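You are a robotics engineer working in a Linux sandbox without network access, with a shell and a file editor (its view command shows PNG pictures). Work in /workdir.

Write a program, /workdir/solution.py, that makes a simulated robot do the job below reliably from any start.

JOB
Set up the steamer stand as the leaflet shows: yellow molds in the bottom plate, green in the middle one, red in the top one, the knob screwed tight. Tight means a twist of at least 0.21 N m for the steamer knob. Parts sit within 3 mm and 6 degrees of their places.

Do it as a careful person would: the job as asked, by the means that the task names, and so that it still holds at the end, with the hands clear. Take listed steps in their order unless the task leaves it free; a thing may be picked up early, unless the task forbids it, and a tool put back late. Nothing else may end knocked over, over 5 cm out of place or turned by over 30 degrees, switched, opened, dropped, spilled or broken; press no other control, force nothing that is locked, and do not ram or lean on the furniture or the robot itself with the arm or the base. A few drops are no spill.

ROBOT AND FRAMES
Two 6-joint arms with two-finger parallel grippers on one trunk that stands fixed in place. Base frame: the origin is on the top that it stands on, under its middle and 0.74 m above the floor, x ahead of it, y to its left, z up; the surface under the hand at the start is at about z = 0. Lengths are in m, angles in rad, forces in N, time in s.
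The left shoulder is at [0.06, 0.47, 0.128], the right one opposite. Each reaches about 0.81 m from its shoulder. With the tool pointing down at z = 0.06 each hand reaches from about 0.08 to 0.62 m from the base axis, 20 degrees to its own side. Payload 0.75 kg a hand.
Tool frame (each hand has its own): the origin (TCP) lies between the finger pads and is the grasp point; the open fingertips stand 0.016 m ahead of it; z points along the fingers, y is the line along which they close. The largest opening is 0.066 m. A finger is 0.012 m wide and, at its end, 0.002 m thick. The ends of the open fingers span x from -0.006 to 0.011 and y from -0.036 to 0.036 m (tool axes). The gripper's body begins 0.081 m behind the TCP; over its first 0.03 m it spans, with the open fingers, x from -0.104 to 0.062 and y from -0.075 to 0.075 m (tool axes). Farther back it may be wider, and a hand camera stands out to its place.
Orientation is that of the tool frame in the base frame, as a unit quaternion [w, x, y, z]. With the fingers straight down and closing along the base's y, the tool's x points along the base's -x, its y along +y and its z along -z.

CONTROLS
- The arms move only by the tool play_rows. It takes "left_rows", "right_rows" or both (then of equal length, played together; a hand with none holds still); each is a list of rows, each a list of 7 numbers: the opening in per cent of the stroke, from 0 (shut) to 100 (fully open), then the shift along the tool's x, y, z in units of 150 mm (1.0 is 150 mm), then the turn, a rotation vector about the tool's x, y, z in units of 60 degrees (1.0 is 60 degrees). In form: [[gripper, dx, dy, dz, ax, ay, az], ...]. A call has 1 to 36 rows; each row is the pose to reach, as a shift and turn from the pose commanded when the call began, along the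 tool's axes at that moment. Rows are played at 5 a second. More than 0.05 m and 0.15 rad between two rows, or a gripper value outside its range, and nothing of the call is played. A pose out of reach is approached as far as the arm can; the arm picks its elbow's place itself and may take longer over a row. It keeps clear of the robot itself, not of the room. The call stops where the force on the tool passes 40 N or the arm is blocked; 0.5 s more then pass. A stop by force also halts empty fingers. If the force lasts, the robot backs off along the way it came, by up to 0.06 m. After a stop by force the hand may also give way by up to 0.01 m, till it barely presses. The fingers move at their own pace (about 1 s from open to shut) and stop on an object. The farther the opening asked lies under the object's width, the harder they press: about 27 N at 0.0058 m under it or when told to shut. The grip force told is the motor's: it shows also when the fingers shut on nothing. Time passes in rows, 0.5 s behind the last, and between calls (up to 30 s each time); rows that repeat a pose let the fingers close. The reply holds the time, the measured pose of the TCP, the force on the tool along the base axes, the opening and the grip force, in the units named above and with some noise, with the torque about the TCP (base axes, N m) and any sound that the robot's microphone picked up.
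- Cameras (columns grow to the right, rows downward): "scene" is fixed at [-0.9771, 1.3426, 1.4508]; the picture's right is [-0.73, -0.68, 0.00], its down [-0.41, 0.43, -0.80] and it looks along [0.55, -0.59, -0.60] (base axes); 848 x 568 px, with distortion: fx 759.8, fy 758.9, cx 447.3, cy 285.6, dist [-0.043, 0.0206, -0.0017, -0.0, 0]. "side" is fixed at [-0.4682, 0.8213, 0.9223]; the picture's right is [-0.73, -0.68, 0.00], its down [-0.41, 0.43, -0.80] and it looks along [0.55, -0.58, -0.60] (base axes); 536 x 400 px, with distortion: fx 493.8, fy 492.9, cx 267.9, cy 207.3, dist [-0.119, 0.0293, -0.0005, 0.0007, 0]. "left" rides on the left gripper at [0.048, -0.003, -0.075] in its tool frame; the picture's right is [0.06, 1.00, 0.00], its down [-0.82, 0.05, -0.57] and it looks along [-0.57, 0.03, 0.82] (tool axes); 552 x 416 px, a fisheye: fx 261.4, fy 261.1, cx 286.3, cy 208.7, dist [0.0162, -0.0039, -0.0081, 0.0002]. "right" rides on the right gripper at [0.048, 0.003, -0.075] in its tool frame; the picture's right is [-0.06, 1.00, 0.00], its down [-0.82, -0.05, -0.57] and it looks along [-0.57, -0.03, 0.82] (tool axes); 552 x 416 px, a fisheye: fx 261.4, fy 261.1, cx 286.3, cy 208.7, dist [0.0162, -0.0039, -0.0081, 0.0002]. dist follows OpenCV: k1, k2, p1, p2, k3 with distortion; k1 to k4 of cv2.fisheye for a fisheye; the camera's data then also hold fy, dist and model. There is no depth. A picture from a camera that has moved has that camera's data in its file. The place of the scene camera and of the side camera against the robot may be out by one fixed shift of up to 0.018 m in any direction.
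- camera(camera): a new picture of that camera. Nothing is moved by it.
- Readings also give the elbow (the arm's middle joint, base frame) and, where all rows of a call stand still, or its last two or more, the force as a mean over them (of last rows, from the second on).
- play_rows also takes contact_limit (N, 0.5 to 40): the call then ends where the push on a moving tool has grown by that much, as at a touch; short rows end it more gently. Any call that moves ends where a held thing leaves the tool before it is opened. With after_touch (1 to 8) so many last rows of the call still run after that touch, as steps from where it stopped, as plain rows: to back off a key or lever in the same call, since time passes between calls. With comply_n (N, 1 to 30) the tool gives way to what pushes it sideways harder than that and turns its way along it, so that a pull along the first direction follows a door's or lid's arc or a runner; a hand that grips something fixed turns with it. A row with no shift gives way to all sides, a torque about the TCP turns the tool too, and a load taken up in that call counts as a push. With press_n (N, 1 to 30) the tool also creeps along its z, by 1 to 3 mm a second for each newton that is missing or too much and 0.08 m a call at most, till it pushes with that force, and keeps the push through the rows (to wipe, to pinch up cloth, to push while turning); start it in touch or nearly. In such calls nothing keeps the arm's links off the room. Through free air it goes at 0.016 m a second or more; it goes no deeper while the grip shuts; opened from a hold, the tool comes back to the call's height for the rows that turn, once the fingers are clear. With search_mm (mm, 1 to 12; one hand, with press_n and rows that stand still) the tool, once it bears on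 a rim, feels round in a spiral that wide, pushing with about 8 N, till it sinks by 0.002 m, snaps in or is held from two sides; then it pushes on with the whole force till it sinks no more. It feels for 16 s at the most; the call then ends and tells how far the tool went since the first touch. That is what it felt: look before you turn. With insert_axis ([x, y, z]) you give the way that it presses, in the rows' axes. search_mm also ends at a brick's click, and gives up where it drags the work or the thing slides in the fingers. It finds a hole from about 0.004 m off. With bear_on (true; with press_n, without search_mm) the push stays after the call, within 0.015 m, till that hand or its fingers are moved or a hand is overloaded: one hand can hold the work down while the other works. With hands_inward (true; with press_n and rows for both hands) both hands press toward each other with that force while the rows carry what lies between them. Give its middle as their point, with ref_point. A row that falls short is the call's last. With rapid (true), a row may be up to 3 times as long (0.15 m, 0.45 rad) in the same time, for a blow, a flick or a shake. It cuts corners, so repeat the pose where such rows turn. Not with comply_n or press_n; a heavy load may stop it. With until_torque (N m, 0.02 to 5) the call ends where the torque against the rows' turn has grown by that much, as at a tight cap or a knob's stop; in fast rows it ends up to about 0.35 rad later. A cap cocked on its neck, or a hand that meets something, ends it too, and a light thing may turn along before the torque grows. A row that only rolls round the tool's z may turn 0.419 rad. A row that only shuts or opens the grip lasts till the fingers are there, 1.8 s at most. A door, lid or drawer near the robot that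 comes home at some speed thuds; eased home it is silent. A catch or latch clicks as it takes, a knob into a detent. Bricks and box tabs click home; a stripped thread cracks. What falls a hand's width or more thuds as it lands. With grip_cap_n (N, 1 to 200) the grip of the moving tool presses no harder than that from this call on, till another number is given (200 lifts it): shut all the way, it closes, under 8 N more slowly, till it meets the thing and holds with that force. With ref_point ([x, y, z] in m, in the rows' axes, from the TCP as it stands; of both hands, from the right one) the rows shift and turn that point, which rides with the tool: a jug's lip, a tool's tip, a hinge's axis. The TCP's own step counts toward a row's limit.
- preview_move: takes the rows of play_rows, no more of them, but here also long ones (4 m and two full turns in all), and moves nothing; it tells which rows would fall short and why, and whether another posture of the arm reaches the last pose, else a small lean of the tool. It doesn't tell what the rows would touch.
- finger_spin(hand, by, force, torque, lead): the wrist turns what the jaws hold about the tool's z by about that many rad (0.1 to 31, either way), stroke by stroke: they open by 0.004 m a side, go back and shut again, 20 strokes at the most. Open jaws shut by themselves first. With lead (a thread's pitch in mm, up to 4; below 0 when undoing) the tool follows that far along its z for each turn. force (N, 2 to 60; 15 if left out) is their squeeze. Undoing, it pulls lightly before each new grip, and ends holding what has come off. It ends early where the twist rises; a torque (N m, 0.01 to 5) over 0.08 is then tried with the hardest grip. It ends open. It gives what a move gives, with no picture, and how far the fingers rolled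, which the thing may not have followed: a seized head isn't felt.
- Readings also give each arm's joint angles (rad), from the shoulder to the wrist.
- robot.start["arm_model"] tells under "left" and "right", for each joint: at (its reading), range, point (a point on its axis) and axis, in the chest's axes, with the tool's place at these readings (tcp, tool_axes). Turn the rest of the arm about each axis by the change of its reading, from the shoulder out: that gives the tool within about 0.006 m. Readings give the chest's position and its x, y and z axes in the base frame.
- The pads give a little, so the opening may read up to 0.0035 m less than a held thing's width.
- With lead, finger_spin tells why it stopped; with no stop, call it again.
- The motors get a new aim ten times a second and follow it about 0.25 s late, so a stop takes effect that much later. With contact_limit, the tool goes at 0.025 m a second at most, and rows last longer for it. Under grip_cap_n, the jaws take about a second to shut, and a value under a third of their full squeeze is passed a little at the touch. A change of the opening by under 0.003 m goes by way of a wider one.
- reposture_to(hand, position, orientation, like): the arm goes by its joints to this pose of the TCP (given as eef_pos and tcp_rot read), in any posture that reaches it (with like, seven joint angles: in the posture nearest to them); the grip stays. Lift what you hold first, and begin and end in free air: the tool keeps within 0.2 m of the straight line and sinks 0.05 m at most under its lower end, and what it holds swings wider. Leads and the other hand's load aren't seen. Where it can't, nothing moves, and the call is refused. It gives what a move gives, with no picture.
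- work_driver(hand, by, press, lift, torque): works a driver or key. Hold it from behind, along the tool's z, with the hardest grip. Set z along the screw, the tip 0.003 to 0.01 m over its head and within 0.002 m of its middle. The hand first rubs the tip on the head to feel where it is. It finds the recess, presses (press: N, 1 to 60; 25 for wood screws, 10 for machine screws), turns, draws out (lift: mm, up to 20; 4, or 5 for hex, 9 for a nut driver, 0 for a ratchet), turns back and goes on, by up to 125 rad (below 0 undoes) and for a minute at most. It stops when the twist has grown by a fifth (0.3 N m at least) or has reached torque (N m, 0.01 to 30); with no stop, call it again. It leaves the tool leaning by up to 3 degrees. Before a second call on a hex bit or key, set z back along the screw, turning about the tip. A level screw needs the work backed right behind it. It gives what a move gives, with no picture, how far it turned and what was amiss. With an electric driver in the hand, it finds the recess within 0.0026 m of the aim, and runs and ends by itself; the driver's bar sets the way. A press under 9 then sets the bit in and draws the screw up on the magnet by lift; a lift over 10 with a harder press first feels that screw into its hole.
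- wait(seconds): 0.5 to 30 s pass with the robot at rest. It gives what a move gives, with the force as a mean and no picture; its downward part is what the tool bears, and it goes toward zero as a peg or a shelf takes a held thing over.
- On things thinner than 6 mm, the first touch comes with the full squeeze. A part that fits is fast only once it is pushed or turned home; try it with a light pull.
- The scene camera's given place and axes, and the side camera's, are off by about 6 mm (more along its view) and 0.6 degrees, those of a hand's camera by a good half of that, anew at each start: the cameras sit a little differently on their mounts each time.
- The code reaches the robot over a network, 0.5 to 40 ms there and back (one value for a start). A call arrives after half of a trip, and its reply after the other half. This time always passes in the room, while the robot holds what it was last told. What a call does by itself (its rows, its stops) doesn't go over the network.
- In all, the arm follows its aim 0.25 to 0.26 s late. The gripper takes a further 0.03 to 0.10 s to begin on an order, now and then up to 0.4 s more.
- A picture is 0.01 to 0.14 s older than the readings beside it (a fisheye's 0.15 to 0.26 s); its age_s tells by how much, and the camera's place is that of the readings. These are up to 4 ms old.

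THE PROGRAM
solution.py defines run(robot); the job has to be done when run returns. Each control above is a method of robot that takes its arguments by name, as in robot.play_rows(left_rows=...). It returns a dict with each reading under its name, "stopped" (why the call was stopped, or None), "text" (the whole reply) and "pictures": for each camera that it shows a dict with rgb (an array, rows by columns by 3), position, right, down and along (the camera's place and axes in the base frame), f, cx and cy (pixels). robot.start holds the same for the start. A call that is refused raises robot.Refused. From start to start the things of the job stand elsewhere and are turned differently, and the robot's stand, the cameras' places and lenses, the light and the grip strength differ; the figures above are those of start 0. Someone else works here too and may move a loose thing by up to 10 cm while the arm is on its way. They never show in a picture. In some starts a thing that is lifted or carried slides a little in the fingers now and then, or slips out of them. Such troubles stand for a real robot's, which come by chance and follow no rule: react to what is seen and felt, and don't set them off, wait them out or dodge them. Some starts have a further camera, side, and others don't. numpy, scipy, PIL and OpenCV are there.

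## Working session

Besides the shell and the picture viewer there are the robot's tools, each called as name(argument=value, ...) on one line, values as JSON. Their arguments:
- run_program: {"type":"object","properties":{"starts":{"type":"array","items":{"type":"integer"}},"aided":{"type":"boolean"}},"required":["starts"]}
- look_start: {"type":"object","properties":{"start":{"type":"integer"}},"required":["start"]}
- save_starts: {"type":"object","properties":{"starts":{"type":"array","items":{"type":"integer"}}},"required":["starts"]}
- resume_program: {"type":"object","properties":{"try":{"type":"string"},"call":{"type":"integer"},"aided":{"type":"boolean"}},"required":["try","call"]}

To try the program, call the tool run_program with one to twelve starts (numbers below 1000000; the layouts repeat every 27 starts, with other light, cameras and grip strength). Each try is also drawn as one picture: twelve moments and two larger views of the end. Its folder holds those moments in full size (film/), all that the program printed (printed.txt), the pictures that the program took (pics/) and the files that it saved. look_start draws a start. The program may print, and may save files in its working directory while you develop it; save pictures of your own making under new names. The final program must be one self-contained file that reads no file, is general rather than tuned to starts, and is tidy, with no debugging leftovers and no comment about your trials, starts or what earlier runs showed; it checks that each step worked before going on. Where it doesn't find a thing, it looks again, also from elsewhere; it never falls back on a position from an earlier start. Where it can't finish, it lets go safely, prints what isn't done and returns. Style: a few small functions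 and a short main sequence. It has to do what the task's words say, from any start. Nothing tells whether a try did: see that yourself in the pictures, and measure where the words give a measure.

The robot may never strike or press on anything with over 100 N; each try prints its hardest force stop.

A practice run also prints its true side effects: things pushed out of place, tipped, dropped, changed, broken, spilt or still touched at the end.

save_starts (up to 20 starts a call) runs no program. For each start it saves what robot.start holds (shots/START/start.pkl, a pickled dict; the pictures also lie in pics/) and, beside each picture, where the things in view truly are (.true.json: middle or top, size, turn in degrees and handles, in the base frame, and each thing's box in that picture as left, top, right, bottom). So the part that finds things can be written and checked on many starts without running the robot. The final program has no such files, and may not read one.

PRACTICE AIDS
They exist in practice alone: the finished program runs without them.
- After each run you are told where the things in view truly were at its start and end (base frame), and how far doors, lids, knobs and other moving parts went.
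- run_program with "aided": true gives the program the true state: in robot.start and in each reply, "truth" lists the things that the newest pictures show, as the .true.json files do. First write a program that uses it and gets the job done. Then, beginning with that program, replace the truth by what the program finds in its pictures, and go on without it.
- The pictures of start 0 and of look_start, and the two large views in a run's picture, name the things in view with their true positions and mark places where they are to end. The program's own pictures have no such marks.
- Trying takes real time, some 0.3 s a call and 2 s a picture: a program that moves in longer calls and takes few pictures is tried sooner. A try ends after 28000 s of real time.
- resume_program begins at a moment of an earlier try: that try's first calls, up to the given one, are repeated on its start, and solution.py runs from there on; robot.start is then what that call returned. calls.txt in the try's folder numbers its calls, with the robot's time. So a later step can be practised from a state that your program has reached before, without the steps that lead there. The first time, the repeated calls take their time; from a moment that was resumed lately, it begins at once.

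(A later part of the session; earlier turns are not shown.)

```bash
cd /workdir && cat src/a_geometry.py src/b_view.py src/c_models.py
```

```text
"""Assemble the steamer stand: plate, three molds, three times over, then the knob."""
from collections import namedtuple
from contextlib import suppress
from functools import partial
from itertools import product

import cv2
import numpy as np
from scipy.optimize import least_squares
from scipy.spatial.transform import Rotation

DEG = np.pi / 180
inv, norm = np.linalg.inv, np.linalg.norm


class Trouble(Exception):
    """A step did not come out as it should."""


# ---------------------------------------------------------------- poses (4 x 4 matrices)

def pose(shift=(0, 0, 0), turn=(0, 0, 0)):
    """Pose(s) from a shift and a rotation vector."""
    shift, turn = np.broadcast_arrays(np.asarray(shift, float), np.asarray(turn, float))
    T = np.zeros(shift.shape[:-1] + (4, 4))
    T[..., :3, :3] = Rotation.from_rotvec(np.array(turn)).as_matrix()
    T[..., :3, 3], T[..., 3, 3] = shift, 1
    return T


def about_z(angle):
    return pose(turn=np.multiply.outer(angle, (0, 0, 1)))


def about_y(angle):
    return pose(turn=np.multiply.outer(angle, (0, 1, 0)))


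def up(height):
    return pose(np.multiply.outer(height, (0, 0, 1)))


def place(T):
    return T[..., :3, 3]


def turn_of(T):
    return Rotation.from_matrix(T[..., :3, :3]).as_rotvec()


def heading(T):
    """How far T is turned about the vertical, by its y axis."""
    return np.arctan2(-T[0, 1], T[1, 1])


def tilt(T):
    return np.arccos(np.clip(T[2, 2], -1, 1))


def apply(T, points):
    return points @ np.swapaxes(T[..., :3, :3], -1, -2) + T[..., None, :3, 3]


def wrap(angle, period=2 * np.pi):
    return (angle + period / 2) % period - period / 2


def gap(A, B):
    """Level distance between two poses."""
    return norm(A[..., :2, 3] - B[..., :2, 3], axis=-1)


def agree(A, B, shift, lean):
    """Whether two poses lie within a distance, and their z axes within so many degrees."""
    return norm(place(A) - place(B)) < shift and tilt(inv(A) @ B) < lean * DEG


def grid(*axes):
    return np.stack(np.meshgrid(*axes, indexing="ij"), -1).reshape(-1, len(axes)).astype(float)


def spread(limit, step):
    return np.arange(-limit, limit + step / 2, step)


def sweep(x=0, y=0, z=0, rx=0, ry=0, rz=0):
    """Poses for all combinations of these shifts (mm) and turns (degrees)."""
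    values = grid(x, y, z, rx, ry, rz)
    return pose(values[:, :3] / 1000, values[:, 3:] * DEG)


# ---------------------------------------------------------------- pictures
# A model gives a part's outline as seen from an eye: rows of a point, the direction of the edge
# there, and its sort. PLAIN is any edge; the other sorts are darker or of that colour inside.

PLAIN, DARK, YELLOW, GREEN, RED = range(5)


def likeness(rgb):
    """For each pixel and each sort, how much it looks like it (over 0.5: it does). PLAIN is grey."""
    top = rgb.max(2)
    grey = rgb[(rgb.min(2) > 0.7 * top) & (top > 50) & (top < 245)]
    r, g, b = np.moveaxis(rgb / np.median(grey / grey.mean(1, keepdims=True), 0), 2, 0)
    top = np.maximum(r, g) + 10
    plain = 0.85 - abs(r - b) / top - abs(r - g) / top
    dark = np.minimum(1.25 - top / np.median(grey), plain + 0.3)
    return np.dstack([plain, dark, (np.minimum(g, 2 * r - g) - b) / top + 0.03, (g - r) / top + 0.25, (r - g) / top])


class View:
    """A hand camera's picture with the camera's pose."""

    def __init__(self, picture, camera):
        self.lens, self.camera = picture, camera
        self.rgb = cv2.GaussianBlur(picture["rgb"].astype(np.float32), (0, 0), 0.7)
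        self.like = likeness(self.rgb)
        tone = 16 * np.sqrt(self.rgb + 15)
        self.slopes = [cv2.Scharr(image, -1, 1, 0) / 32 + 1j * cv2.Scharr(image, -1, 0, 1) / 32
                       for image in (tone, np.dstack([2 * tone.max(2), -150 * self.like[..., 2:].clip(0.2, 0.8)]))]
        v, u = np.indices(self.rgb.shape[:2])
        self.open = (np.hypot(u - picture["cx"], v - picture["cy"]) < 1.05 * picture["f"]).astype(np.uint8)

    def project(self, points):
        """Pixels as complex numbers: column + i row."""
        x, y, z = np.moveaxis((points - place(self.camera)) @ self.camera[:3, :3], -1, 0).astype(np.float32)
        r = np.hypot(x, y) + 1e-9
        angle = np.arctan2(r, z)
        scale = angle * np.polyval(np.float32([*self.lens["dist"][::-1], 1]), angle ** 2) / r
        return self.lens["cx"] + self.lens["f"] * scale * x + 1j * (self.lens["cy"] + self.lens["fy"] * scale * y)

    def hide(self, *loops):
        """Leave out what lies behind a polygon in space; further loops are holes in it."""
        edges = [self.project(np.concatenate(np.linspace(loop, np.roll(loop, -1, 0), 8, axis=1))) for loop in loops]
        pixels = [np.rint(np.c_[edge.real, edge.imag]).astype(np.int32) for edge in edges]
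        cv2.fillPoly(self.open, pixels, 0)
        cv2.polylines(self.open, pixels, True, 0, 5)

    @staticmethod
    def sample(image, pixels):
        if np.iscomplexobj(image):
            return View.sample(image.real, pixels) + 1j * View.sample(image.imag, pixels)
        return cv2.remap(image, np.float32(pixels.real), np.float32(pixels.imag), cv2.INTER_LINEAR)

    def share(self, sort, points):
        """For each row of points, the share that is in sight and looks like this sort."""
        return self.sample((5 * self.like[..., sort] - 1.75).clip(0, 1) * self.open, self.project(points)).mean(1)

    def outline(self, model, T):
        return model(place(inv(T) @ self.camera))

    def trace(self, outline, T):
        """Pixels and unit normals of an outline at the pose(s) T."""
        pixels = self.project(apply(T, outline[:, :3]))
        along = self.project(apply(T, outline[:, :3] + 5e-4 * outline[:, 3:6])) - pixels
        return pixels, -1j * along / (abs(along) + 1e-9)

    def field(self, blur):
        """Blurred directions of the edges of each sort; the angle of PLAIN ones is doubled."""
        plain, signed = (self.slopes[0] ** 2).sum(2), self.slopes[1] * abs(self.slopes[1])
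        field = np.dstack([plain, signed])
        field *= self.open[..., None] / (abs(field) + 20)
        return cv2.GaussianBlur(field.view(np.float32), (0, 0), blur).view(np.complex64)

    def match(self, field, model, poses):
        """How well the outline follows the picture's edges at each of many like poses."""
        outline = self.outline(model, poses[len(poses) // 2])
        outline = outline[::1 + len(outline) // 100]
        sorts = outline[:, 6].astype(int)
        pixels, normals = self.trace(outline, poses)
        rows, columns = [np.rint(p).astype(int).clip(0, n - 1) for p, n in zip((pixels.imag, pixels.real), field.shape)]
        return (field[rows, columns, sorts] * np.where(sorts, normals, normals ** 2).conj()).real.mean(1)

    def edges(self, pixels, normals, sorts, reach):
        """Signed distance along each normal to the likeliest edge, and whether there is one."""
        steps, each = np.arange(-reach - 1, reach + 1.01, 0.5), np.arange(len(pixels))
        sorts = np.where((sorts == DARK) | (reach > 3), sorts, PLAIN)
        plain, signed = [self.sample(slope, pixels[:, None] + steps * normals[:, None]) * normals.conj()[:, None, None]
                         for slope in self.slopes]
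        slope = np.where(sorts[:, None], signed[each, :, sorts - 1], norm(plain.real, axis=2) + 1j * norm(plain.imag, axis=2))
        across = cv2.GaussianBlur(slope.real.clip(0), (5, 1), 1)
        before, here, after = across[:, :-2], across[:, 1:-1], across[:, 2:]
        peak = (here >= before) & (here > after) & (here > 2 * abs(slope.imag[:, 1:-1])) & (here > 2.5)
        pick = each, (peak * np.sqrt(here) * np.exp(-(steps[1:-1] / reach) ** 2)).argmax(1)
        fine = 0.25 * (before - after) / np.minimum(before - 2 * here + after, -1e-6)
        return (steps[1:-1] + fine)[pick], peak.any(1)

    def compare(self, model, T, nudged, reach):
        """For each outline point: how it moves with the nudges, how far off its edge is, whether
        there is one, and whether it is in sight."""
        outline = self.outline(model, T)
        pixels, normals = self.trace(outline, T)
        motion = ((self.project(apply(nudged, outline[:, :3])) - pixels) * normals.conj()).real.T
        miss, found = self.edges(pixels, normals, outline[:, 6].astype(int), reach)
        return motion, miss, found, self.sample(self.open, pixels[None])[0] > 0


def best(views, model, poses, blur=1.5):
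    """The pose at which the model's outline matches the pictures best."""
    return poses[sum(view.match(view.field(blur), model, poses) for view in views).argmax()]


def fit(views, model, T, shift=0.01, turn=0.1, reaches=(6, 4, 3, 2, 2)):
    """Refine a pose that is known to about shift and turn (own axes). Also gives the share of the
    outline in sight that lies on edges."""
    prior = 1 / np.r_[np.broadcast_to(shift, 3), np.broadcast_to(turn, 3)] ** 2
    x, nudge = np.zeros(6), 2e-4
    for reach in reaches:
        poses = T @ pose(*np.hsplit(x + nudge * np.eye(7, 6, -1), 2))
        motion, miss, found, seen = map(np.concatenate, zip(*[v.compare(model, poses[0], poses[1:], reach) for v in views]))
        J = motion / nudge
        for scale in reach * np.array([1, 0.5, 0.25, 0.25, 0.25]):
            weight = (seen & found) / (1 + (miss / scale) ** 2) / (reach / 2) ** 2
            step = np.linalg.solve((J.T * weight) @ J + np.diag(prior), J.T @ (weight * miss) - prior * x)
            x, miss = x + step, miss - J @ step
    support = (seen & found & (abs(miss) < 0.8)).sum() / max(seen.sum(), 0.4 * len(seen) / len(views))
    return T @ pose(x[:3], x[3:]), support


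# ---------------------------------------------------------------- the parts' shapes

ROD, COLLAR, TIER = 0.181, 0.03, 0.045                  # heights of the rod, the collar and a plate with its hub
KNOB_HEIGHT = 0.197                                     # of its head, halfway down the thread
HOLES = about_z(np.array([0, 120, 240]) * DEG) @ pose((0.04, 0, 0))
MOLD = np.array([(11.5, -14), (16, -9), (18.2, -0.5), (21.8, 0), (21.8, 13)]) / 1000    # radius and height
KNOB = np.array([(8, -28), (8, -7.5), (15.2, -7), (15.2, 4), (12.5, 7)]) / 1000
FINGER = np.array([(16.8, 19.5, -25), (8.5, 2.2, 16), (8.5, 0, 16), (-1.3, 0, 16), (-16.1, 4.1, -25),
                   (-32, 8, -70), (30, 8, -85), (42, 45, -60), (33, 30, -42), (19, 24, -36)]) / 1000


def ring(radius, z, count, centre=(0, 0), lobes=0):
    way = np.exp(1j * np.linspace(0, 2 * np.pi, count, endpoint=False))
    edge = complex(*centre) + way * (radius + lobes * (way ** 8).real)
    along = way * (1j - 8 * lobes / radius * (way ** 8).imag)
    return np.c_[edge.real, edge.imag, np.full(count, z), along.real, along.imag, np.zeros((count, 2))]


def line(start, end, count):
    way = np.subtract(end, start)
    return np.c_[start + np.linspace(0.1, 0.9, count)[:, None] * way, np.tile([*way / norm(way), PLAIN], (count, 1))]


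def flanks(radius, low, high, eye, count):
    """The two sides of a cylinder."""
    toward, half = np.arctan2(eye[1], eye[0]), np.arccos(min(1, radius / norm(eye[:2])))
    sides = [radius * np.array([np.cos(a), np.sin(a)]) for a in (toward - half, toward + half)]
    return np.vstack([line((*side, low), (*side, high), count) for side in sides])


def facing(circle, eye):
    """Which points of a ring lie on the side toward the eye."""
    return (np.cross(circle[:, 3:6], (0, 0, 1)) * (eye - circle[:, :3])).sum(1) > 0


def passing(outline, eye, profile):
    """The outline's points whose lines of sight miss a body of this profile."""
    z = np.r_[profile[:, 1], np.linspace(*profile[[0, -1], 1], 28)][:, None, None]
    way = eye - outline[:, :3]
    distance = norm(outline[:, :2] + way[:, :2] * (z - outline[:, 2:3]) / (way[:, 2:] + 1e-9), axis=2)
    return (distance > np.interp(z[:, 0], profile[:, 1], profile[:, 0]) - 0.0001).all(0)


def enclosing(outline, eye, z, sort):
    """The outline as the border, of this sort, round the point at height z on the axis."""
    outward = (np.cross(outline[:, 3:6], outline[:, :3] - eye) * (outline[:, :3] - (0, 0, z))).sum(1)
    return np.c_[outline[:, :3], outline[:, 3:6] * np.sign(outward)[:, None], np.full(len(outline), sort)]


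def finger_corners(opening):
    return [(FINGER + (0, opening / 2, 0)) * (1, side, 1) for side in (1, -1)]


def finger_outline(opening, eye):
    return np.vstack([line(c[i], c[i + 1], count) for c in finger_corners(opening)
                      for i, count in ((0, 25), (2, 8), (3, 25))])


def plate_outline(eye):
    """Origin in the middle of the upper face, x toward one of the large holes."""
    parts = [ring(0.066, 0, 90)]
    for hole in HOLES[:, :2, 3]:
        parts += [ring(0.0191, 0, 36, hole)] + [ring(0.0025, 0, 8, -k * hole) for k in (0.7, 1.05, 1.4)]
    face = np.vstack(parts)
    return np.vstack([face[passing(face, eye, grid(0.01, (0, 0.042)))], ring(0.0041, 0.042, 20)])


def deck(plates):
    """Height of the upper face of the topmost of so many plates."""
    return COLLAR + plates * TIER - 0.042


def stand_outline(plates, filled, eye):
    """The rod, with the foot or with the topmost plate and its molds. Origin under the middle of the foot."""
    hub = COLLAR + plates * TIER
    marks, tip = ring(0.0038, ROD - 0.02, 16 * (plates < 3)), ring(0.0027, ROD, 16)
    if plates:
        base = plate_outline(eye - (0, 0, deck(plates))) + (0, 0, deck(plates), 0, 0, 0, 0)
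    else:
        base, marks = ring(0.058, 0.004, 96), np.vstack([marks, ring(0.0096, 0.005, 24), ring(0.0096, hub, 24)])
    base = np.vstack([base, flanks(0.009 if plates else 0.0096, hub - 0.027, hub, eye, 8)])
    for seat in place(up(deck(plates)) @ HOLES[filled]):
        mold, shift = mold_outline(YELLOW + plates - 1, eye - seat), np.r_[seat, 0, 0, 0, 0]
        base = np.vstack([base[passing(base - shift, eye - seat, MOLD[3:])], mold[mold[:, 6] != DARK] + shift])
    return np.vstack([base, marks[facing(marks, eye)], tip[~facing(tip, eye)], flanks(0.0039, hub, ROD, eye, 36 - 9 * plates)])


def mold_outline(colour, eye):
    """Origin in the middle of the shoulder that rests on the plate."""
    body = np.vstack([ring(r, z, 24 if z > 0 else 48) for r, z in MOLD] + [flanks(0.0218, 0, 0.013, eye, 5)])
    mouth = ring(0.0198, 0.013, 48)
    return np.vstack([enclosing(body[passing(body, eye, MOLD)], eye, 0.003, colour), enclosing(mouth, eye, 0.013, DARK)])


def knob_outline(eye):
    """Origin in the middle of the head, x toward one of the eight lobes."""
    smooth, lobed = [np.vstack([ring(r, z, int(r * 4300), lobes=depth * (r > 0.01)) for r, z in KNOB]
                               + [flanks(0.008, -0.028, -0.007, eye, 8)]) for depth in (0, 0.0008)]
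    return enclosing(lobed[passing(smooth, eye, KNOB)], eye, 0, DARK)
```

```bash
cd /workdir && cat src/d_arm.py src/e_parts.py
```

```text
# ---------------------------------------------------------------- arms

UPPER_ARM, FOREARM, HAND, ELBOW_BEND = 0.30585, 0.3, 0.19974, 0.196
JOINT_LOW = np.array([-3.0, -1.6, 0.47, -2.0, 0.25, -3.0])
JOINT_HIGH = np.array([3.0, 1.2, 2.95, 2.0, 2.15, 3.0])
SAG = np.array([0, -5, 10, 0, 1, 0]) / 1000             # rad by which the joints rest past their command,
DROOP = np.array([0, 45, 0, 0, 0, 0]) / 1000            # and more for each metre of reach
FRICTION = np.array([4.5, 8.5, 8.5, 3.5, 3, 5]) / 1000  # rad by which they trail it
STIFFNESS = 250                                         # N m a rad, of shoulder and elbow
STROKE = 0.066
BASE = 0.115                                            # radius of an arm's base
PAD = np.array([0.004, 0, 0.010])                       # middle of the pads, tool axes
MANNERS = [(1, 0, (0, 0)), (0.3, 0, (0, 0)), (3, 0, (0, 0)), (1, 0.3, (0, 0)),      # see Arm.route
           *product((1, 0.3), [0], [(-0.02, -0.01), (-0.03, -0.03), (-0.045, -0.03)])]
SLACK = np.array([0, 0, 0.003, 0.003])                  # by which obstacles are taken larger in passing
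FOREARM_BALLS = grid(0, 0, np.arange(-0.2, 0, 0.04), 0.033)


def grip_pose(side, lean):
    """Tool pose with the pads at the origin, the camera toward the bearing `side`, and the hand
    leaning away from that side by `lean` (degrees)."""
    return about_z(np.add(side, 180) * DEG) @ about_y(np.add(lean, 180) * DEG) @ pose(-PAD)


def hand_balls(opening):
    """Balls (x, y, z, radius) that fill the hand and the space before its camera, tool axes."""
    finger = np.vstack([grid((1, 7), 1, 13, 3), grid((-3, 8), 5, 0, 4), grid((-5, 8), 7, -12, 6),
                        grid((-8, 9), (8, 13), -26, 8), grid((-14, 3, 20), (10, 20), (-46, -66), 12)])
    fingers = [(finger + (0, 500 * opening, 0, 0)) * (1, side, 1, 1) for side in (1, -1)]
    rail = grid((-14, 14), range(-60, 61, 20), -97, 16)
    cameras = grid(46, 0, (-82, -100), 16), grid(26, 0, -42, 14), grid((-88, -65, -42), (-10, 10), -120, 20)
    return np.vstack([*fingers, rail, *cameras, grid(0, 0, (-135, -170, -205), 36)]) / 1000


def clearance(balls, poses, posts):
    """Least gap from balls, at each of the poses, to each upright cylinder (x, y, radius, top), in
    units of a comfortable margin, which is wider for the larger balls."""
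    points = apply(poses, balls[:, :3])[..., None, :]
    aside = np.hypot(points[..., 0] - posts[:, 0], points[..., 1] - posts[:, 1]) - posts[:, 2]
    above = points[..., 2] - posts[:, 3]
    distance = np.hypot(aside.clip(0), above.clip(0)) + np.maximum(aside, above).clip(max=0)
    return ((distance - balls[:, 3:]) / (0.001 + 0.6 * balls[:, 3:])).min(-2)


def straight(start, end, step):
    """Poses on the straight way between two."""
    shift, turn = place(end) - place(start), turn_of(inv(start) @ end)
    shares = np.linspace(0, 1, int(max(norm(shift) / step, norm(turn) / 0.1)) + 2)[1:, None]
    return pose(shares * shift) @ start @ pose(turn=shares * turn)


class Arm:
    """One arm, steered so that the joints' sag and friction are made up for."""

    def __init__(self, robot, name):
        self.robot, self.name = robot, name
        self.shoulder = np.add(robot.start["chest position"], robot.start["arm_model"][name]["point"][1])
        self.offsets = np.zeros(6)                      # true joint angles less their readings
        self.read(robot.start)
        camera = robot.start["pictures"][name]
        axes = np.transpose([camera[key] for key in ("right", "down", "along")])
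        self.given_mount = self.mount = inv(self.tool) @ pose(camera["position"], turn_of(axes))
        self.command, self.grip, self.sag = self.tool, STROKE, SAG.copy()
        self.adrift = True                              # the commanded pose is known only roughly
        self.refused = []                               # postures that the robot would not take
        self.vacated = None                             # where it last took a part from the bench
        self.load, self.held = None, None               # the part in the fingers and its pose in tool axes

    def read(self, reply):
        turn = Rotation.from_quat(np.roll(reply[self.name + "_tcp_rot"], -1)).as_rotvec()
        self.angles = self.joints(pose(reply[self.name + "_eef_pos"], turn))
        self.opening, self.reply = reply[self.name + "_opening"], reply

    @property
    def tool(self):
        return self.forward(self.angles + self.offsets)

    def wrist(self, q):
        elbow = pose(self.shoulder) @ about_z(q.T[0]) @ about_y(q.T[1] + ELBOW_BEND) @ up(UPPER_ARM)
        return elbow @ about_y(q.T[2] - ELBOW_BEND) @ up(FOREARM)

    def forward(self, q):
        return self.wrist(q) @ about_z(q.T[3]) @ about_y(q.T[4]) @ about_z(q.T[5]) @ up(HAND)

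    def joints(self, T):
        x, y, z = (place(T @ up(-HAND)) - self.shoulder).T
        span = np.sqrt(x * x + y * y + z * z)
        bend = np.arccos(np.clip((span ** 2 - UPPER_ARM ** 2 - FOREARM ** 2) / (2 * UPPER_ARM * FOREARM), -1, 1))
        raised = np.arccos(z / span) - np.arctan2(FOREARM * np.sin(bend), UPPER_ARM + FOREARM * np.cos(bend))
        W = (inv(about_z(np.arctan2(y, x)) @ about_y(raised + bend)) @ T).T
        return np.array([np.arctan2(y, x), raised - ELBOW_BEND, bend + ELBOW_BEND, np.arctan2(W[2, 1], W[2, 0]),
                         np.arccos(W[2, 2].clip(-1, 1)), np.arctan2(W[1, 2], -W[0, 2])]).T

    def room(self, q, balls, posts):
        return np.minimum(clearance(balls, self.forward(q), posts), clearance(FOREARM_BALLS, self.wrist(q), posts))

    def rate(self, poses, opening, posts, rise):
        """How good tool poses are that must also be reached higher by `rise`; under 0 is impossible."""
        q, raised = self.joints(poses), self.joints(up(rise) @ poses)
        limits = [0.05 + norm(q - other, axis=1) / 2 for other in self.refused]
        for angles in (q, raised):
            limits += [np.minimum(angles - JOINT_LOW, JOINT_HIGH - angles).min(1) / 0.3,
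                       self.room(angles, hand_balls(opening), posts).min(1)]
        ease = np.min(limits, 0)
        return np.tanh(1.5 * ease) * (1 - 0.03 * abs(q[:, 5]) - 0.03 * abs(q[:, 3]) - 0.5 * abs(poses[:, 2, 1]))

    def play(self, commands, **options):
        for i in range(0, len(commands), 36):
            steps = inv(self.command) @ commands[i:i + 36]
            rows = np.c_[np.full(len(steps), 100 * min(1, self.grip / STROKE)), place(steps) / 0.15, turn_of(steps) / (60 * DEG)]
            self.read(self.robot.play_rows(**{self.name + "_rows": rows.tolist()}, **options))
            self.command = commands[i:i + 36][-1]
            short = any(words in self.reply["text"] for words in ("would meet", "at its end"))
            if short:
                self.refused.append(self.angles)
            if short or self.reply["stopped"]:
                self.command, self.adrift = self.forward(self.angles), True
                raise Trouble(f"the {self.name} arm stopped: {self.reply['stopped'] or 'out of reach'}")

    def anchor(self):
        """In free air: command the present pose outright, so that it is known again."""
        turn = np.roll(Rotation.from_rotvec(turn_of(self.command)).as_quat(), 1)
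        self.read(self.robot.reposture_to(hand=self.name, position=place(self.command).tolist(),
                                          orientation=turn.tolist()))
        self.adrift, self.sag = False, SAG.copy()

    def follow(self, q, **options):
        way = np.tanh(np.diff([self.joints(self.tool), *q], axis=0) * len(q) / 0.002)
        sag = self.sag + np.outer(gap(self.forward(q), pose(self.shoulder)), DROOP)
        commands = np.vstack([self.joints(self.command), q - self.offsets - sag + FRICTION * way])
        self.play(self.forward(np.vstack([commands[:2].mean(0), commands[1:], commands[-1]])), **options)

    def move(self, goal, step=0.008, **options):
        self.follow(self.joints(straight(self.tool, goal, step)).clip(JOINT_LOW, JOINT_HIGH), **options)

    def settle(self, goal, within=0.001):
        """Move in free air, and correct until the readings agree."""
        for _ in range(6):
            self.move(goal)
            miss = norm(place(goal) - place(self.tool))
            if miss > (0.012 if self.tool[2, 3] > goal[2, 3] else 0.02):
                raise Trouble(f"the {self.name} hand met something")
            self.sag += 0.3 * (self.joints(self.tool) - self.joints(goal)).clip(-0.01, 0.01)
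            if miss < within:
                return

    def sink(self, start, depths, slack=0.004):
        """Go down under a pose step by step; tells whether nothing held the hand up."""
        for goal in up(-np.array(depths)) @ start:
            self.move(goal, 0.004)
            if self.tool[2, 3] - goal[2, 3] > slack:
                return False
        return True

    def route(self, goal, height, pace, swerve, slant):
        """Joint angles for going up to a height, across, and down to the goal. With a pace under 1 the wrist
        turns early, over 1 late; a swerve leads away from the trunk; a slant shifts the upper end of the leg
        that is farther from the shoulder. A load is kept level."""
        far = max(self.tool, goal, key=lambda T: gap(T, pose(self.shoulder)))
        tops = [(*np.multiply(slant, gap(T, far) == 0), max(0, height - T[2, 3])) for T in (self.tool, goal)]
        ends = [pose(np.linspace(0, top, 8)) @ T for top, T in zip(tops, (self.tool, goal))]
        rise, fall = [self.joints(T).clip(JOINT_LOW, JOINT_HIGH) for T in ends]
        q = rise[-1] + (fall[-1] - rise[-1]) * np.linspace(0, 1, 30)[:, None] ** np.repeat([1 / pace, pace], 3).clip(1)
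        q[:, 0] *= 1 - swerve * np.sin(np.linspace(0, np.pi, 30))
        for _ in range(2 * bool(self.load)):
            plumb = self.forward(q)[:, 2, :3]
            righting = pose(turn=np.cross(np.linspace(plumb[0], plumb[-1], 30), plumb))
            q = (q + wrap(self.joints(self.forward(q) @ up(-HAND) @ righting @ up(HAND)) - q)).clip(JOINT_LOW, JOINT_HIGH)
        q = np.vstack([rise, q, fall[::-1]])
        steps = inv(self.forward(q[:-1])) @ self.forward(q[1:])
        sizes = norm(place(steps), axis=1) / 0.02, norm(turn_of(steps), axis=1) / 0.11, abs(np.diff(q.T)).max(0) / 0.16
        rows = np.cumsum([0, *np.max(sizes, 0)])
        return np.transpose([np.interp(np.linspace(0, rows[-1], int(rows[-1]) + 2), rows, angle) for angle in q.T])

    def travel(self, goal, posts):
        """Go to a pose by the lowest way that is clear."""
        if self.rate(goal[None], self.grip or self.opening, posts, 0)[0] < -0.5:
            raise Trouble(f"the {self.name} hand has no room")
        balls = np.vstack([hand_balls(self.opening), hand_balls(self.grip or self.opening)])
        if self.load:
            shape = self.load.kind.balls
            balls = np.vstack([balls, np.c_[apply(self.held, shape[:, :3]), shape[:, 3]]])
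        ways = []
        for height, manner in product(np.arange(0.03, 0.3, 0.025), MANNERS):
            q = self.route(goal, height, *manner)
            room = self.room(np.vstack([q[[0, -1]], q, (q[1:] + q[:-1]) / 2]), balls, posts + SLACK)
            if (room > np.minimum(0, room[:2].min(0) - 0.4)).all():
                risk = (np.exp(3 - 3 * room) - np.exp(3 - 3 * room[:2].min(0).clip(0.5))).clip(0).sum()
                ways.append((risk + 0.05 * len(q), q))
                if risk < 0.2:
                    break
        if not ways:
            raise Trouble(f"the {self.name} arm has no clear way")
        self.follow(min(ways, key=lambda way: way[0])[1][1:])

    def set_grip(self, opening, **options):
        self.grip = opening
        self.play(np.array([self.command] * 2), **options)

    def grasp(self, kind):
        self.set_grip(0)
        if abs(self.opening - kind.width) > 0.004:
            raise Trouble(f"the fingers missed the {kind.name}")

    def bear_down(self, force):
        """Have the soft joints press straight down with about this force."""
        levers = np.diff(self.forward(self.angles + 1e-4 * np.tri(7, 6, -1))[:, 2, 3]) / 1e-4
        self.play(self.forward(self.joints(self.command) - np.outer(np.linspace(0, force, 6), levers / STIFFNESS)))

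    def twist(self):
        """Turn the wrist a little clockwise. Gives the torque that is then read."""
        self.play(self.command @ about_z([0.05] * 3))
        return self.reply[self.name + "_moment"][2]

    def picture(self):
        return self.robot.camera(camera=self.name)["pictures"][self.name]

    def look(self):
        view = View(self.picture(), self.tool @ self.mount)
        for corners in finger_corners(self.opening):
            view.hide(apply(self.tool, corners))
        return view

    def calibrate(self):
        """Find where the camera truly sits, from the fingertips in its picture."""
        views, model = [View(self.picture(), self.given_mount)], partial(finger_outline, self.opening)
        rough = best(views, model, sweep(spread(8, 1), spread(8, 1), spread(16, 2)))
        fingers, support = fit(views, model, rough, 0.005, 0.004, (4, 3, 2, 2))
        self.mount = inv(fingers) @ self.given_mount
        return support > 0.7


# ---------------------------------------------------------------- finding the parts

def attitudes(tilts, step, turns=0):
    """A part tipped by each of the tilts toward bearings about `step` apart, and turned (degrees)."""
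    tipped = [pose(turn=t * DEG * ring(1, 0, 1 + int(360 * np.sin(t * DEG) / step))[:, :3]) for t in tilts]
    return (np.concatenate(tipped)[:, None] @ sweep(rz=turns)).reshape(-1, 4, 4)


def grips(height, sides, leans):
    return up(height) @ grip_pose(*grid(sides, leans).T)


def beads(radius, z, size):
    return np.c_[ring(radius - size, z, 10)[:, :3], np.full(10, size)]


Kind = namedtuple("Kind", "name count model colour rest attitudes posts balls width grips period enough")
FOOT = Kind("foot", 1, partial(stand_outline, 0, []), PLAIN, 0, attitudes(np.arange(0, 8, 1.5), 1.5), [(0.058, 0.005), (0.01, COLLAR), (0.004, ROD)],
            beads(0.058, 0.003, 0.003), 0.008, grips(0.15, 0, (-30, -40)), 10, 0.5)
PLATE = Kind("plate", 3, plate_outline, PLAIN, 0.011, attitudes((0, 8), 8, wrap(np.arange(0, 120, 6), 120)), [(0.066, 0), (0.009, 0.042)],
             np.vstack([beads(r, 0.004, 0.012) for r in (0.066, 0.046, 0.024)]), 0.018,
             grips(0.026, spread(15, 7.5), (-35, -40)), 120, 0.55)
CAP = Kind("knob", 1, knob_outline, DARK, 0.036, attitudes((0, 95), 15, wrap(np.arange(0, 45, 9), 45)), [(0.016, 0.007)],
           grid(0, 0, (-0.02, 0), 0.012), 0.031, grips(-0.001, 22.5, (-25, -30, -35)), 45, 0.7)
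MOLDS = [Kind(name + " mold", 3, partial(mold_outline, colour), colour, 0.022, attitudes(range(0, 181, 15), 17), [(0.022, 0.013)],
              np.vstack([beads(0.019, -0.005, 0.009), beads(0.023, 0.005, 0.009)]), 0.042, grips(0.0085, 0, range(-30, -76, -5)), 10, 0.4)
         for name, colour in (("yellow", YELLOW), ("green", GREEN), ("red", RED))]

Part = namedtuple("Part", "kind pose support")


def disc(radius):
    return np.vstack([ring(k * radius, 0, 12)[:, :3] for k in (0.5, 0.75, 0.95)])


def locate(views, kind, guess):
    """The part that lies within a few millimetres of a place: upright, unless it clearly looks tipped.
    A wrong colour, or missing from the last picture, counts against its support."""
    scale = max(1, 0.25 / norm(place(guess) - place(views[-1].camera)))
    trials = pose(place(guess)) @ sweep(spread(8, 2), spread(8, 2), spread(6, 6 / len(views))) @ kind.attitudes[:, None]
    scores = 0.05 * kind.attitudes[:, 2:3, 2]
    for view in views:
        field = view.field(1.5 * scale)
        scores = scores + np.array([view.match(field, kind.model, poses) for poses in trials]) / len(views)
    reaches = np.rint([4 * scale, 3 * scale, 2 * scale, 3, 2, 2])
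    poses = [fit(views, kind.model, trials[i, scores[i].argmax()], 0.005, turn, reaches)[0]
             for i, turn in [(0, 0.005), *product(np.argsort(-scores.max(1))[:8], [0.2])]]
    supports = np.array([[fit([view], kind.model, T, 0.0003, 1e-4, (3, 2))[1] for view in views] for T in poses])
    choice = np.argmax(supports.mean(1) - 0.15 * np.sqrt([tilt(T) for T in poses]))
    share = max(view.share(kind.colour, apply(poses[choice], disc(kind.posts[0][0]))[None])[0] for view in views)
    support = min(supports[choice].mean(), 3 * supports[choice, -1])
    return Part(kind, poses[choice], support * (min(1, share / 0.45) if kind.colour else 1))


def spot(views, kind, places):
    """The parts of one kind that the pictures show at any of these places."""
    view, radius = views[0], kind.posts[0][0]
    scores = view.match(view.field(2), lambda eye: ring(radius, 0.002, 48), places) - 0.3
    if kind.colour:
        inner, outer = [view.share(kind.colour, apply(places, points)) for points in (disc(radius), ring(1.5 * radius, 0, 12)[:, :3])]
        scores = (scores + inner - outer / 2 - 0.4) * (inner > 0.3)
    parts = []
    for _ in range(kind.count + 3):
        if scores.max() > 0:
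            guess = places[scores.argmax()]
            parts.append(locate(views, kind, guess))
            scores[gap(places, guess) < min(1.5 * radius, 0.04)] = 0
    return sorted((part for part in parts if part.support > kind.enough), key=lambda part: part.support)


def cover(view, kind, T):
    """Leave out of a picture what a part hides."""
    if kind is PLATE:
        view.hide(*[apply(T, ring(r, 0, 24, centre)[:, :3]) for r, centre in [(0.066, (0, 0)), *product([0.018], HOLES[:, :2, 3])]])
    profile = grid(0.009, (0, 0.042)) if kind is PLATE else KNOB if kind is CAP else MOLD
    for z in np.linspace(*profile[[0, -1], 1], 15):
        view.hide(apply(T, ring(np.interp(z, profile[:, 1], profile[:, 0]), z, 16)[:, :3]))


def look_in_hand(arm):
    """Find how the load sits in the fingers now. Gives the picture, less what the load hides."""
    view, kind = arm.look(), arm.load.kind
    guesses = [(arm.tool @ arm.held, 0.005)]
    for pivot in (0, -18, 18, -30, 30):
        slides = sweep(spread(8, 1), spread(2, 1), spread(8, 2), 0, pivot + spread(9, 3))
        guesses.append((best([view], kind.model, arm.tool @ pose(PAD) @ slides @ pose(-PAD) @ arm.held, 2), 0.1))
    fits = [fit([view], kind.model, T, 0.004, turn, (10, 8, 6, 4, 3, 2, 2)) for T, turn in guesses]
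    T, support = max(fits, key=lambda result: result[1] - 0.25 * np.sqrt(tilt(inv(guesses[0][0]) @ result[0])))
    trace('in hand', kind.name, T, 'slid', fmt(inv(arm.tool @ arm.held) @ T), [round(f[1], 2) for f in fits], arm.opening)
    if support < 0.26 or abs(arm.opening - kind.width) > 0.006:
        raise Trouble(f"the {kind.name} does not sit well in the fingers")
    arm.held = inv(arm.tool) @ T
    cover(view, kind, T)
    return view
```

```bash
cd /workdir && cat src/f_bench.py src/z_main.py
```

```text
# ---------------------------------------------------------------- the bench and what lies on it

FIXTURES = [(0, 0, 9, 0.01), (0, 0, 0.057, 0.12), (0, 0, 0.035, 2)]     # the table with its boards, the trunk
LOOKOUTS = [(0.21, 0.32, 180), (0.36, 0.3, 180), (0.3, 0.12, 160), (0.42, 0.32, 90), (0.42, 0.2, 20),
            (0.26, 0.22, 0), (0.32, 0.46, 200), (0.19, 0.14, 150)]
HOVER = 0.035


def around(T, height, reach, step):
    """Level places at a height, up to so many millimetres from a pose."""
    return pose((*T[:2, 3], height)) @ sweep(spread(reach, step), spread(reach, step))


class Bench:
    """Both arms, and what is known of the parts."""

    def __init__(self, robot):
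        self.arms = self.left, self.right = Arm(robot, "left"), Arm(robot, "right")
        self.loose = []
        self.bearing = None                                     # the heading that all plates are given
        self.stand, self.plates, self.filled = None, 0, []      # filled: the top plate's holes that hold a mold

    def seats(self):
        return self.stand @ up(deck(self.plates)) @ HOLES

    def bears(self, part):
        return self.stand is not None and gap(part.pose, self.stand) < 0.09

    def gape(self, part):
        """The opening with which the fingers come down on a part; there is little room beside the hub."""
        return part.kind.width + (0.009 if self.bears(part) and part.kind is not PLATE else 0.018)

    def fitted(self):
        """The uppermost parts of the stand."""
        if self.stand is None:
            return []
        top = [(PLATE, self.stand @ up(deck(self.plates)))] if self.plates else []
        return [(FOOT, self.stand), *top, *product([MOLDS[self.plates - 1]], self.seats()[self.filled])]

    def posts(self, arm, ahead):
        """Obstacles as upright cylinders. Past `ahead` room is left for the leaflet, which leans back."""
        posts = [(*T[:2, 3], radius, T[2, 3] + top * abs(T[2, 2]) + radius * np.sin(tilt(T)))
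                 for kind, T, *_ in self.loose + self.fitted() for radius, top in kind.posts]
        posts += [(*other.shoulder[:2], BASE, 0.19) for other in self.arms]
        posts += [(*other.tool[:2, 3], 0.1, 2) for other in self.arms if other is not arm]
        posts += [(9 + max(0.43, ahead) + z / 2, 0, 9, z + 0.02) for z in np.arange(0, 0.25, 0.03)]
        return np.array(FIXTURES + posts)

    def go(self, arm, goal):
        margin = 0.09 if arm.load and arm.load.kind is PLATE else 0.04
        arm.travel(goal, self.posts(arm, max(arm.tool[0, 3], goal[0, 3]) + margin))
        return arm

    def lookout(self, arm, number=0):
        """Go high over the arm's own side of the bench. At the first place it is out of the other's way."""
        x, y, side = np.multiply(LOOKOUTS[number], (1, *[np.sign(arm.shoulder[1])] * 2))
        goal = pose((x, y, 0.235)) @ grip_pose(side, 0)
        return arm if agree(arm.tool, goal, 0.01, 5) else self.go(arm, goal)

    def use(self, arm):
        self.lookout(self.right if arm is self.left else self.left)
        return arm

    def circle(self, arm, T, count):
        """Pictures of the stand from postures as unlike as can be, one by one."""
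        sides, leans = grid(range(0, 360, 15), (-30, -10, 10)).T
        back = pose(np.outer(0.08 - 0.0015 * leans, (1, 0, 0)))
        poses = pose((*T[:2, 3], 0.235)) @ about_z(sides * DEG) @ back @ grip_pose(0, leans)
        ratings = self.use(arm).rate(poses, STROKE, self.posts(arm, T[0, 3] + 0.07), 0.01)
        arm.grip, q = STROKE, arm.joints(poses) * (1, 1, 1, 2, 1, 0.3)
        unlike = (9 + leans / 30 - abs(q[:, 5])) * (ratings >= min(0.8, ratings.max()))
        for _ in range(count):
            choice = unlike.argmax()
            unlike = np.minimum(unlike, norm(q - q[choice], axis=1))
            yield self.go(arm, poses[choice]).look()

    def peer(self, arm, T):
        """Two pictures of what a tool pose would grip: from above and, if there is room, from just over it."""
        tops = pose(place(up(0.075) @ T)) @ grip_pose(*grid(range(0, 360, 15), range(-40, 21, 15)).T)
        hover, posts = up(HOVER + 0.04 * abs(T[2, 1])) @ T, self.posts(arm, T[0, 3] + 0.04)
        ratings = arm.rate(tops, arm.grip, posts + 2 * SLACK, 0.01) - 0.1 * norm(arm.joints(tops) - arm.joints(T), axis=1)
        top = tops[np.argmax(ratings + 0.3 * tops[:, 2, 0])]
        if agree(arm.tool, hover, 0.012, 5):
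            return [arm.look(), self.go(arm, top).look()][::-1]
        if arm.rate(hover[None], arm.grip, posts, 0)[0] < 0:
            hover = tops[np.argmax(ratings - 0.3 * tops[:, :3, 0] @ top[:3, 0])]
        return [self.go(arm, goal).look() for goal in (top, hover)]

    def forget(self, part):
        self.loose = [old for old in self.loose if old.kind is not part.kind or gap(old.pose, part.pose) > 0.03]

    def enter(self, part):
        """Keep a loose part in mind. A mold that sits askew in a hole is best gripped as if it were level."""
        for seat in self.seats() if self.plates else []:
            if gap(seat, part.pose) < 0.008 and tilt(part.pose) < 35 * DEG:
                part = part._replace(pose=up(0.002) @ seat)
        self.forget(part)
        self.loose.append(part)
        return part

    def note(self, views, kind, places=None):
        """Enter the loose parts of a kind that the pictures show."""
        if places is None:
            places = up(kind.rest) @ sweep(range(0, 560, 4), spread(320, 4) + 1000 * views[0].camera[1, 3])
        parts = [self.enter(part) for part in spot(views, kind, places)
                 if not any(other is kind and gap(T, part.pose) < 0.03 for other, T in self.fitted())]
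        for part in parts:
            trace('seen', kind.name, part.pose, round(part.support, 2))
        return parts

    def survey(self):
        """Look over the whole bench afresh. Gives the pictures."""
        views = [self.lookout(self.use(arm), number).look() for arm in self.arms for number in (1, 0)]
        self.loose = [part for part in self.loose if part.kind is FOOT]
        for view, kind in [*product(views[:2], [PLATE]), *product(views[2:], [CAP, *MOLDS[max(0, self.plates - 1):]])]:
            self.note([view], kind)
        return views

    def find(self, kind):
        """A loose part of this kind, looked for from more places if none is known."""
        arms = self.arms[::-1] if kind.colour else self.arms
        for arm, number in product(arms, range(len(LOOKOUTS))):
            if not any(part.kind is kind for part in self.loose):
                self.note([self.lookout(self.use(arm), number).look()], kind)
        parts = [part for part in self.loose if part.kind is kind]
        if not parts:
            raise Trouble(f"no {kind.name} is to be seen")
        return min(parts, key=lambda part: abs(part.pose[1, 3]) + tilt(part.pose) / 2 - part.support / 5)

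    def look_again(self, arm, part, grip):
        """The part where it lies now, seen from close by. If it was moved, its support is 0."""
        views = self.peer(arm, part.pose @ grip)
        self.forget(part)
        now = locate(views, part.kind, part.pose)
        trace('again', part.kind.name, now.pose, round(now.support, 2))
        if now.support > 0.35:
            return self.enter(now)
        near = self.note(views[:1], part.kind, around(part.pose, part.kind.rest, 120, 3))
        if not near:
            raise Trouble(f"the {part.kind.name} is no longer there")
        return min(near, key=lambda other: gap(other.pose, part.pose))._replace(support=0)

    def sight_stand(self, views, turns, *elsewhere):
        """Bring the stand's pose up to date. It may have turned by so many degrees; with 0, for pictures
        that show little of it, its height is kept too."""
        model, loose = partial(stand_outline, self.plates, self.filled), turns > 0
        turns *= self.plates > 0
        trials = sweep(spread(12, 1), spread(12, 1), spread(2 * loose, 2), rz=heading(self.stand) / DEG + spread(turns, 3))
        doubt = (0.003, 0.003, 0.002 if loose else 1e-5), (0.003, 0.003, 0.05 if turns else 1e-5)
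        fits = [fit(views, model, best(views, model, pose(place(T)) @ trials, 2.5), *doubt) for T in (self.stand, *elsewhere)]
        T, support = max(fits, key=lambda result: result[1])
        trace('stand', self.plates, T, self.filled, round(support, 2))
        if support < 0.22:
            raise Trouble("the stand is not where it was")
        self.stand = T

    def find_stand(self, arm):
        """Find the stand again, even if it was moved. Gives the picture."""
        rim = ring(0.066, deck(self.plates), 48) if self.plates else ring(0.058, 0.004, 48)
        for view in self.circle(arm, self.stand, 4):
            with suppress(Trouble):
                self.sight_stand([view], 45, best([view], lambda eye: rim, around(self.stand, 0, 120, 3), 2))
                return view
        raise Trouble("the stand is not to be seen")

    def inspect(self, arm):
        """See which molds are in the stand's top plate or lie on it."""
        view, kind = self.find_stand(arm), MOLDS[self.plates - 1]
        shares = view.share(kind.colour, apply(self.seats(), ring(0.015, 0.006, 24)[:, :3]))
        trace('shares', shares.round(2))
        self.filled = [hole for hole in self.filled if shares[hole] > 0.4]
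        self.note([view], kind, around(self.stand, deck(self.plates) + 0.01, 70, 2))
        for hole in set(np.flatnonzero(shares > 0.4)) - set(self.filled):
            self.enter(Part(kind, self.seats()[hole], 1))


def attempt(bench, step):
    """Carry a step out; after trouble take stock and try again. Tells whether it was done."""
    for tries in range(8):
        try:
            free_hands(bench)
            if tries:
                bench.survey()
            step(bench)
            return True
        except (Trouble, bench.left.robot.Refused) as trouble:
            print("Trouble:", trouble)
            trace('TROUBLE', trouble)
    return False


def run(robot):
    bench = Bench(robot)
    steps = {"camera calibration": wake, "arm calibration": true_up}
    for tier, kind in enumerate(MOLDS, 1):
        steps[f"plate {tier}"] = partial(add_plate, tier=tier)
        steps[f"{kind.name}s"] = partial(fill_plate, kind=kind)
    steps["knob"] = add_knob
    for name in list(steps):
        if not attempt(bench, steps[name]):
            print("Not done:", ", ".join(steps))
            break
        del steps[name]
    attempt(bench, park)
```

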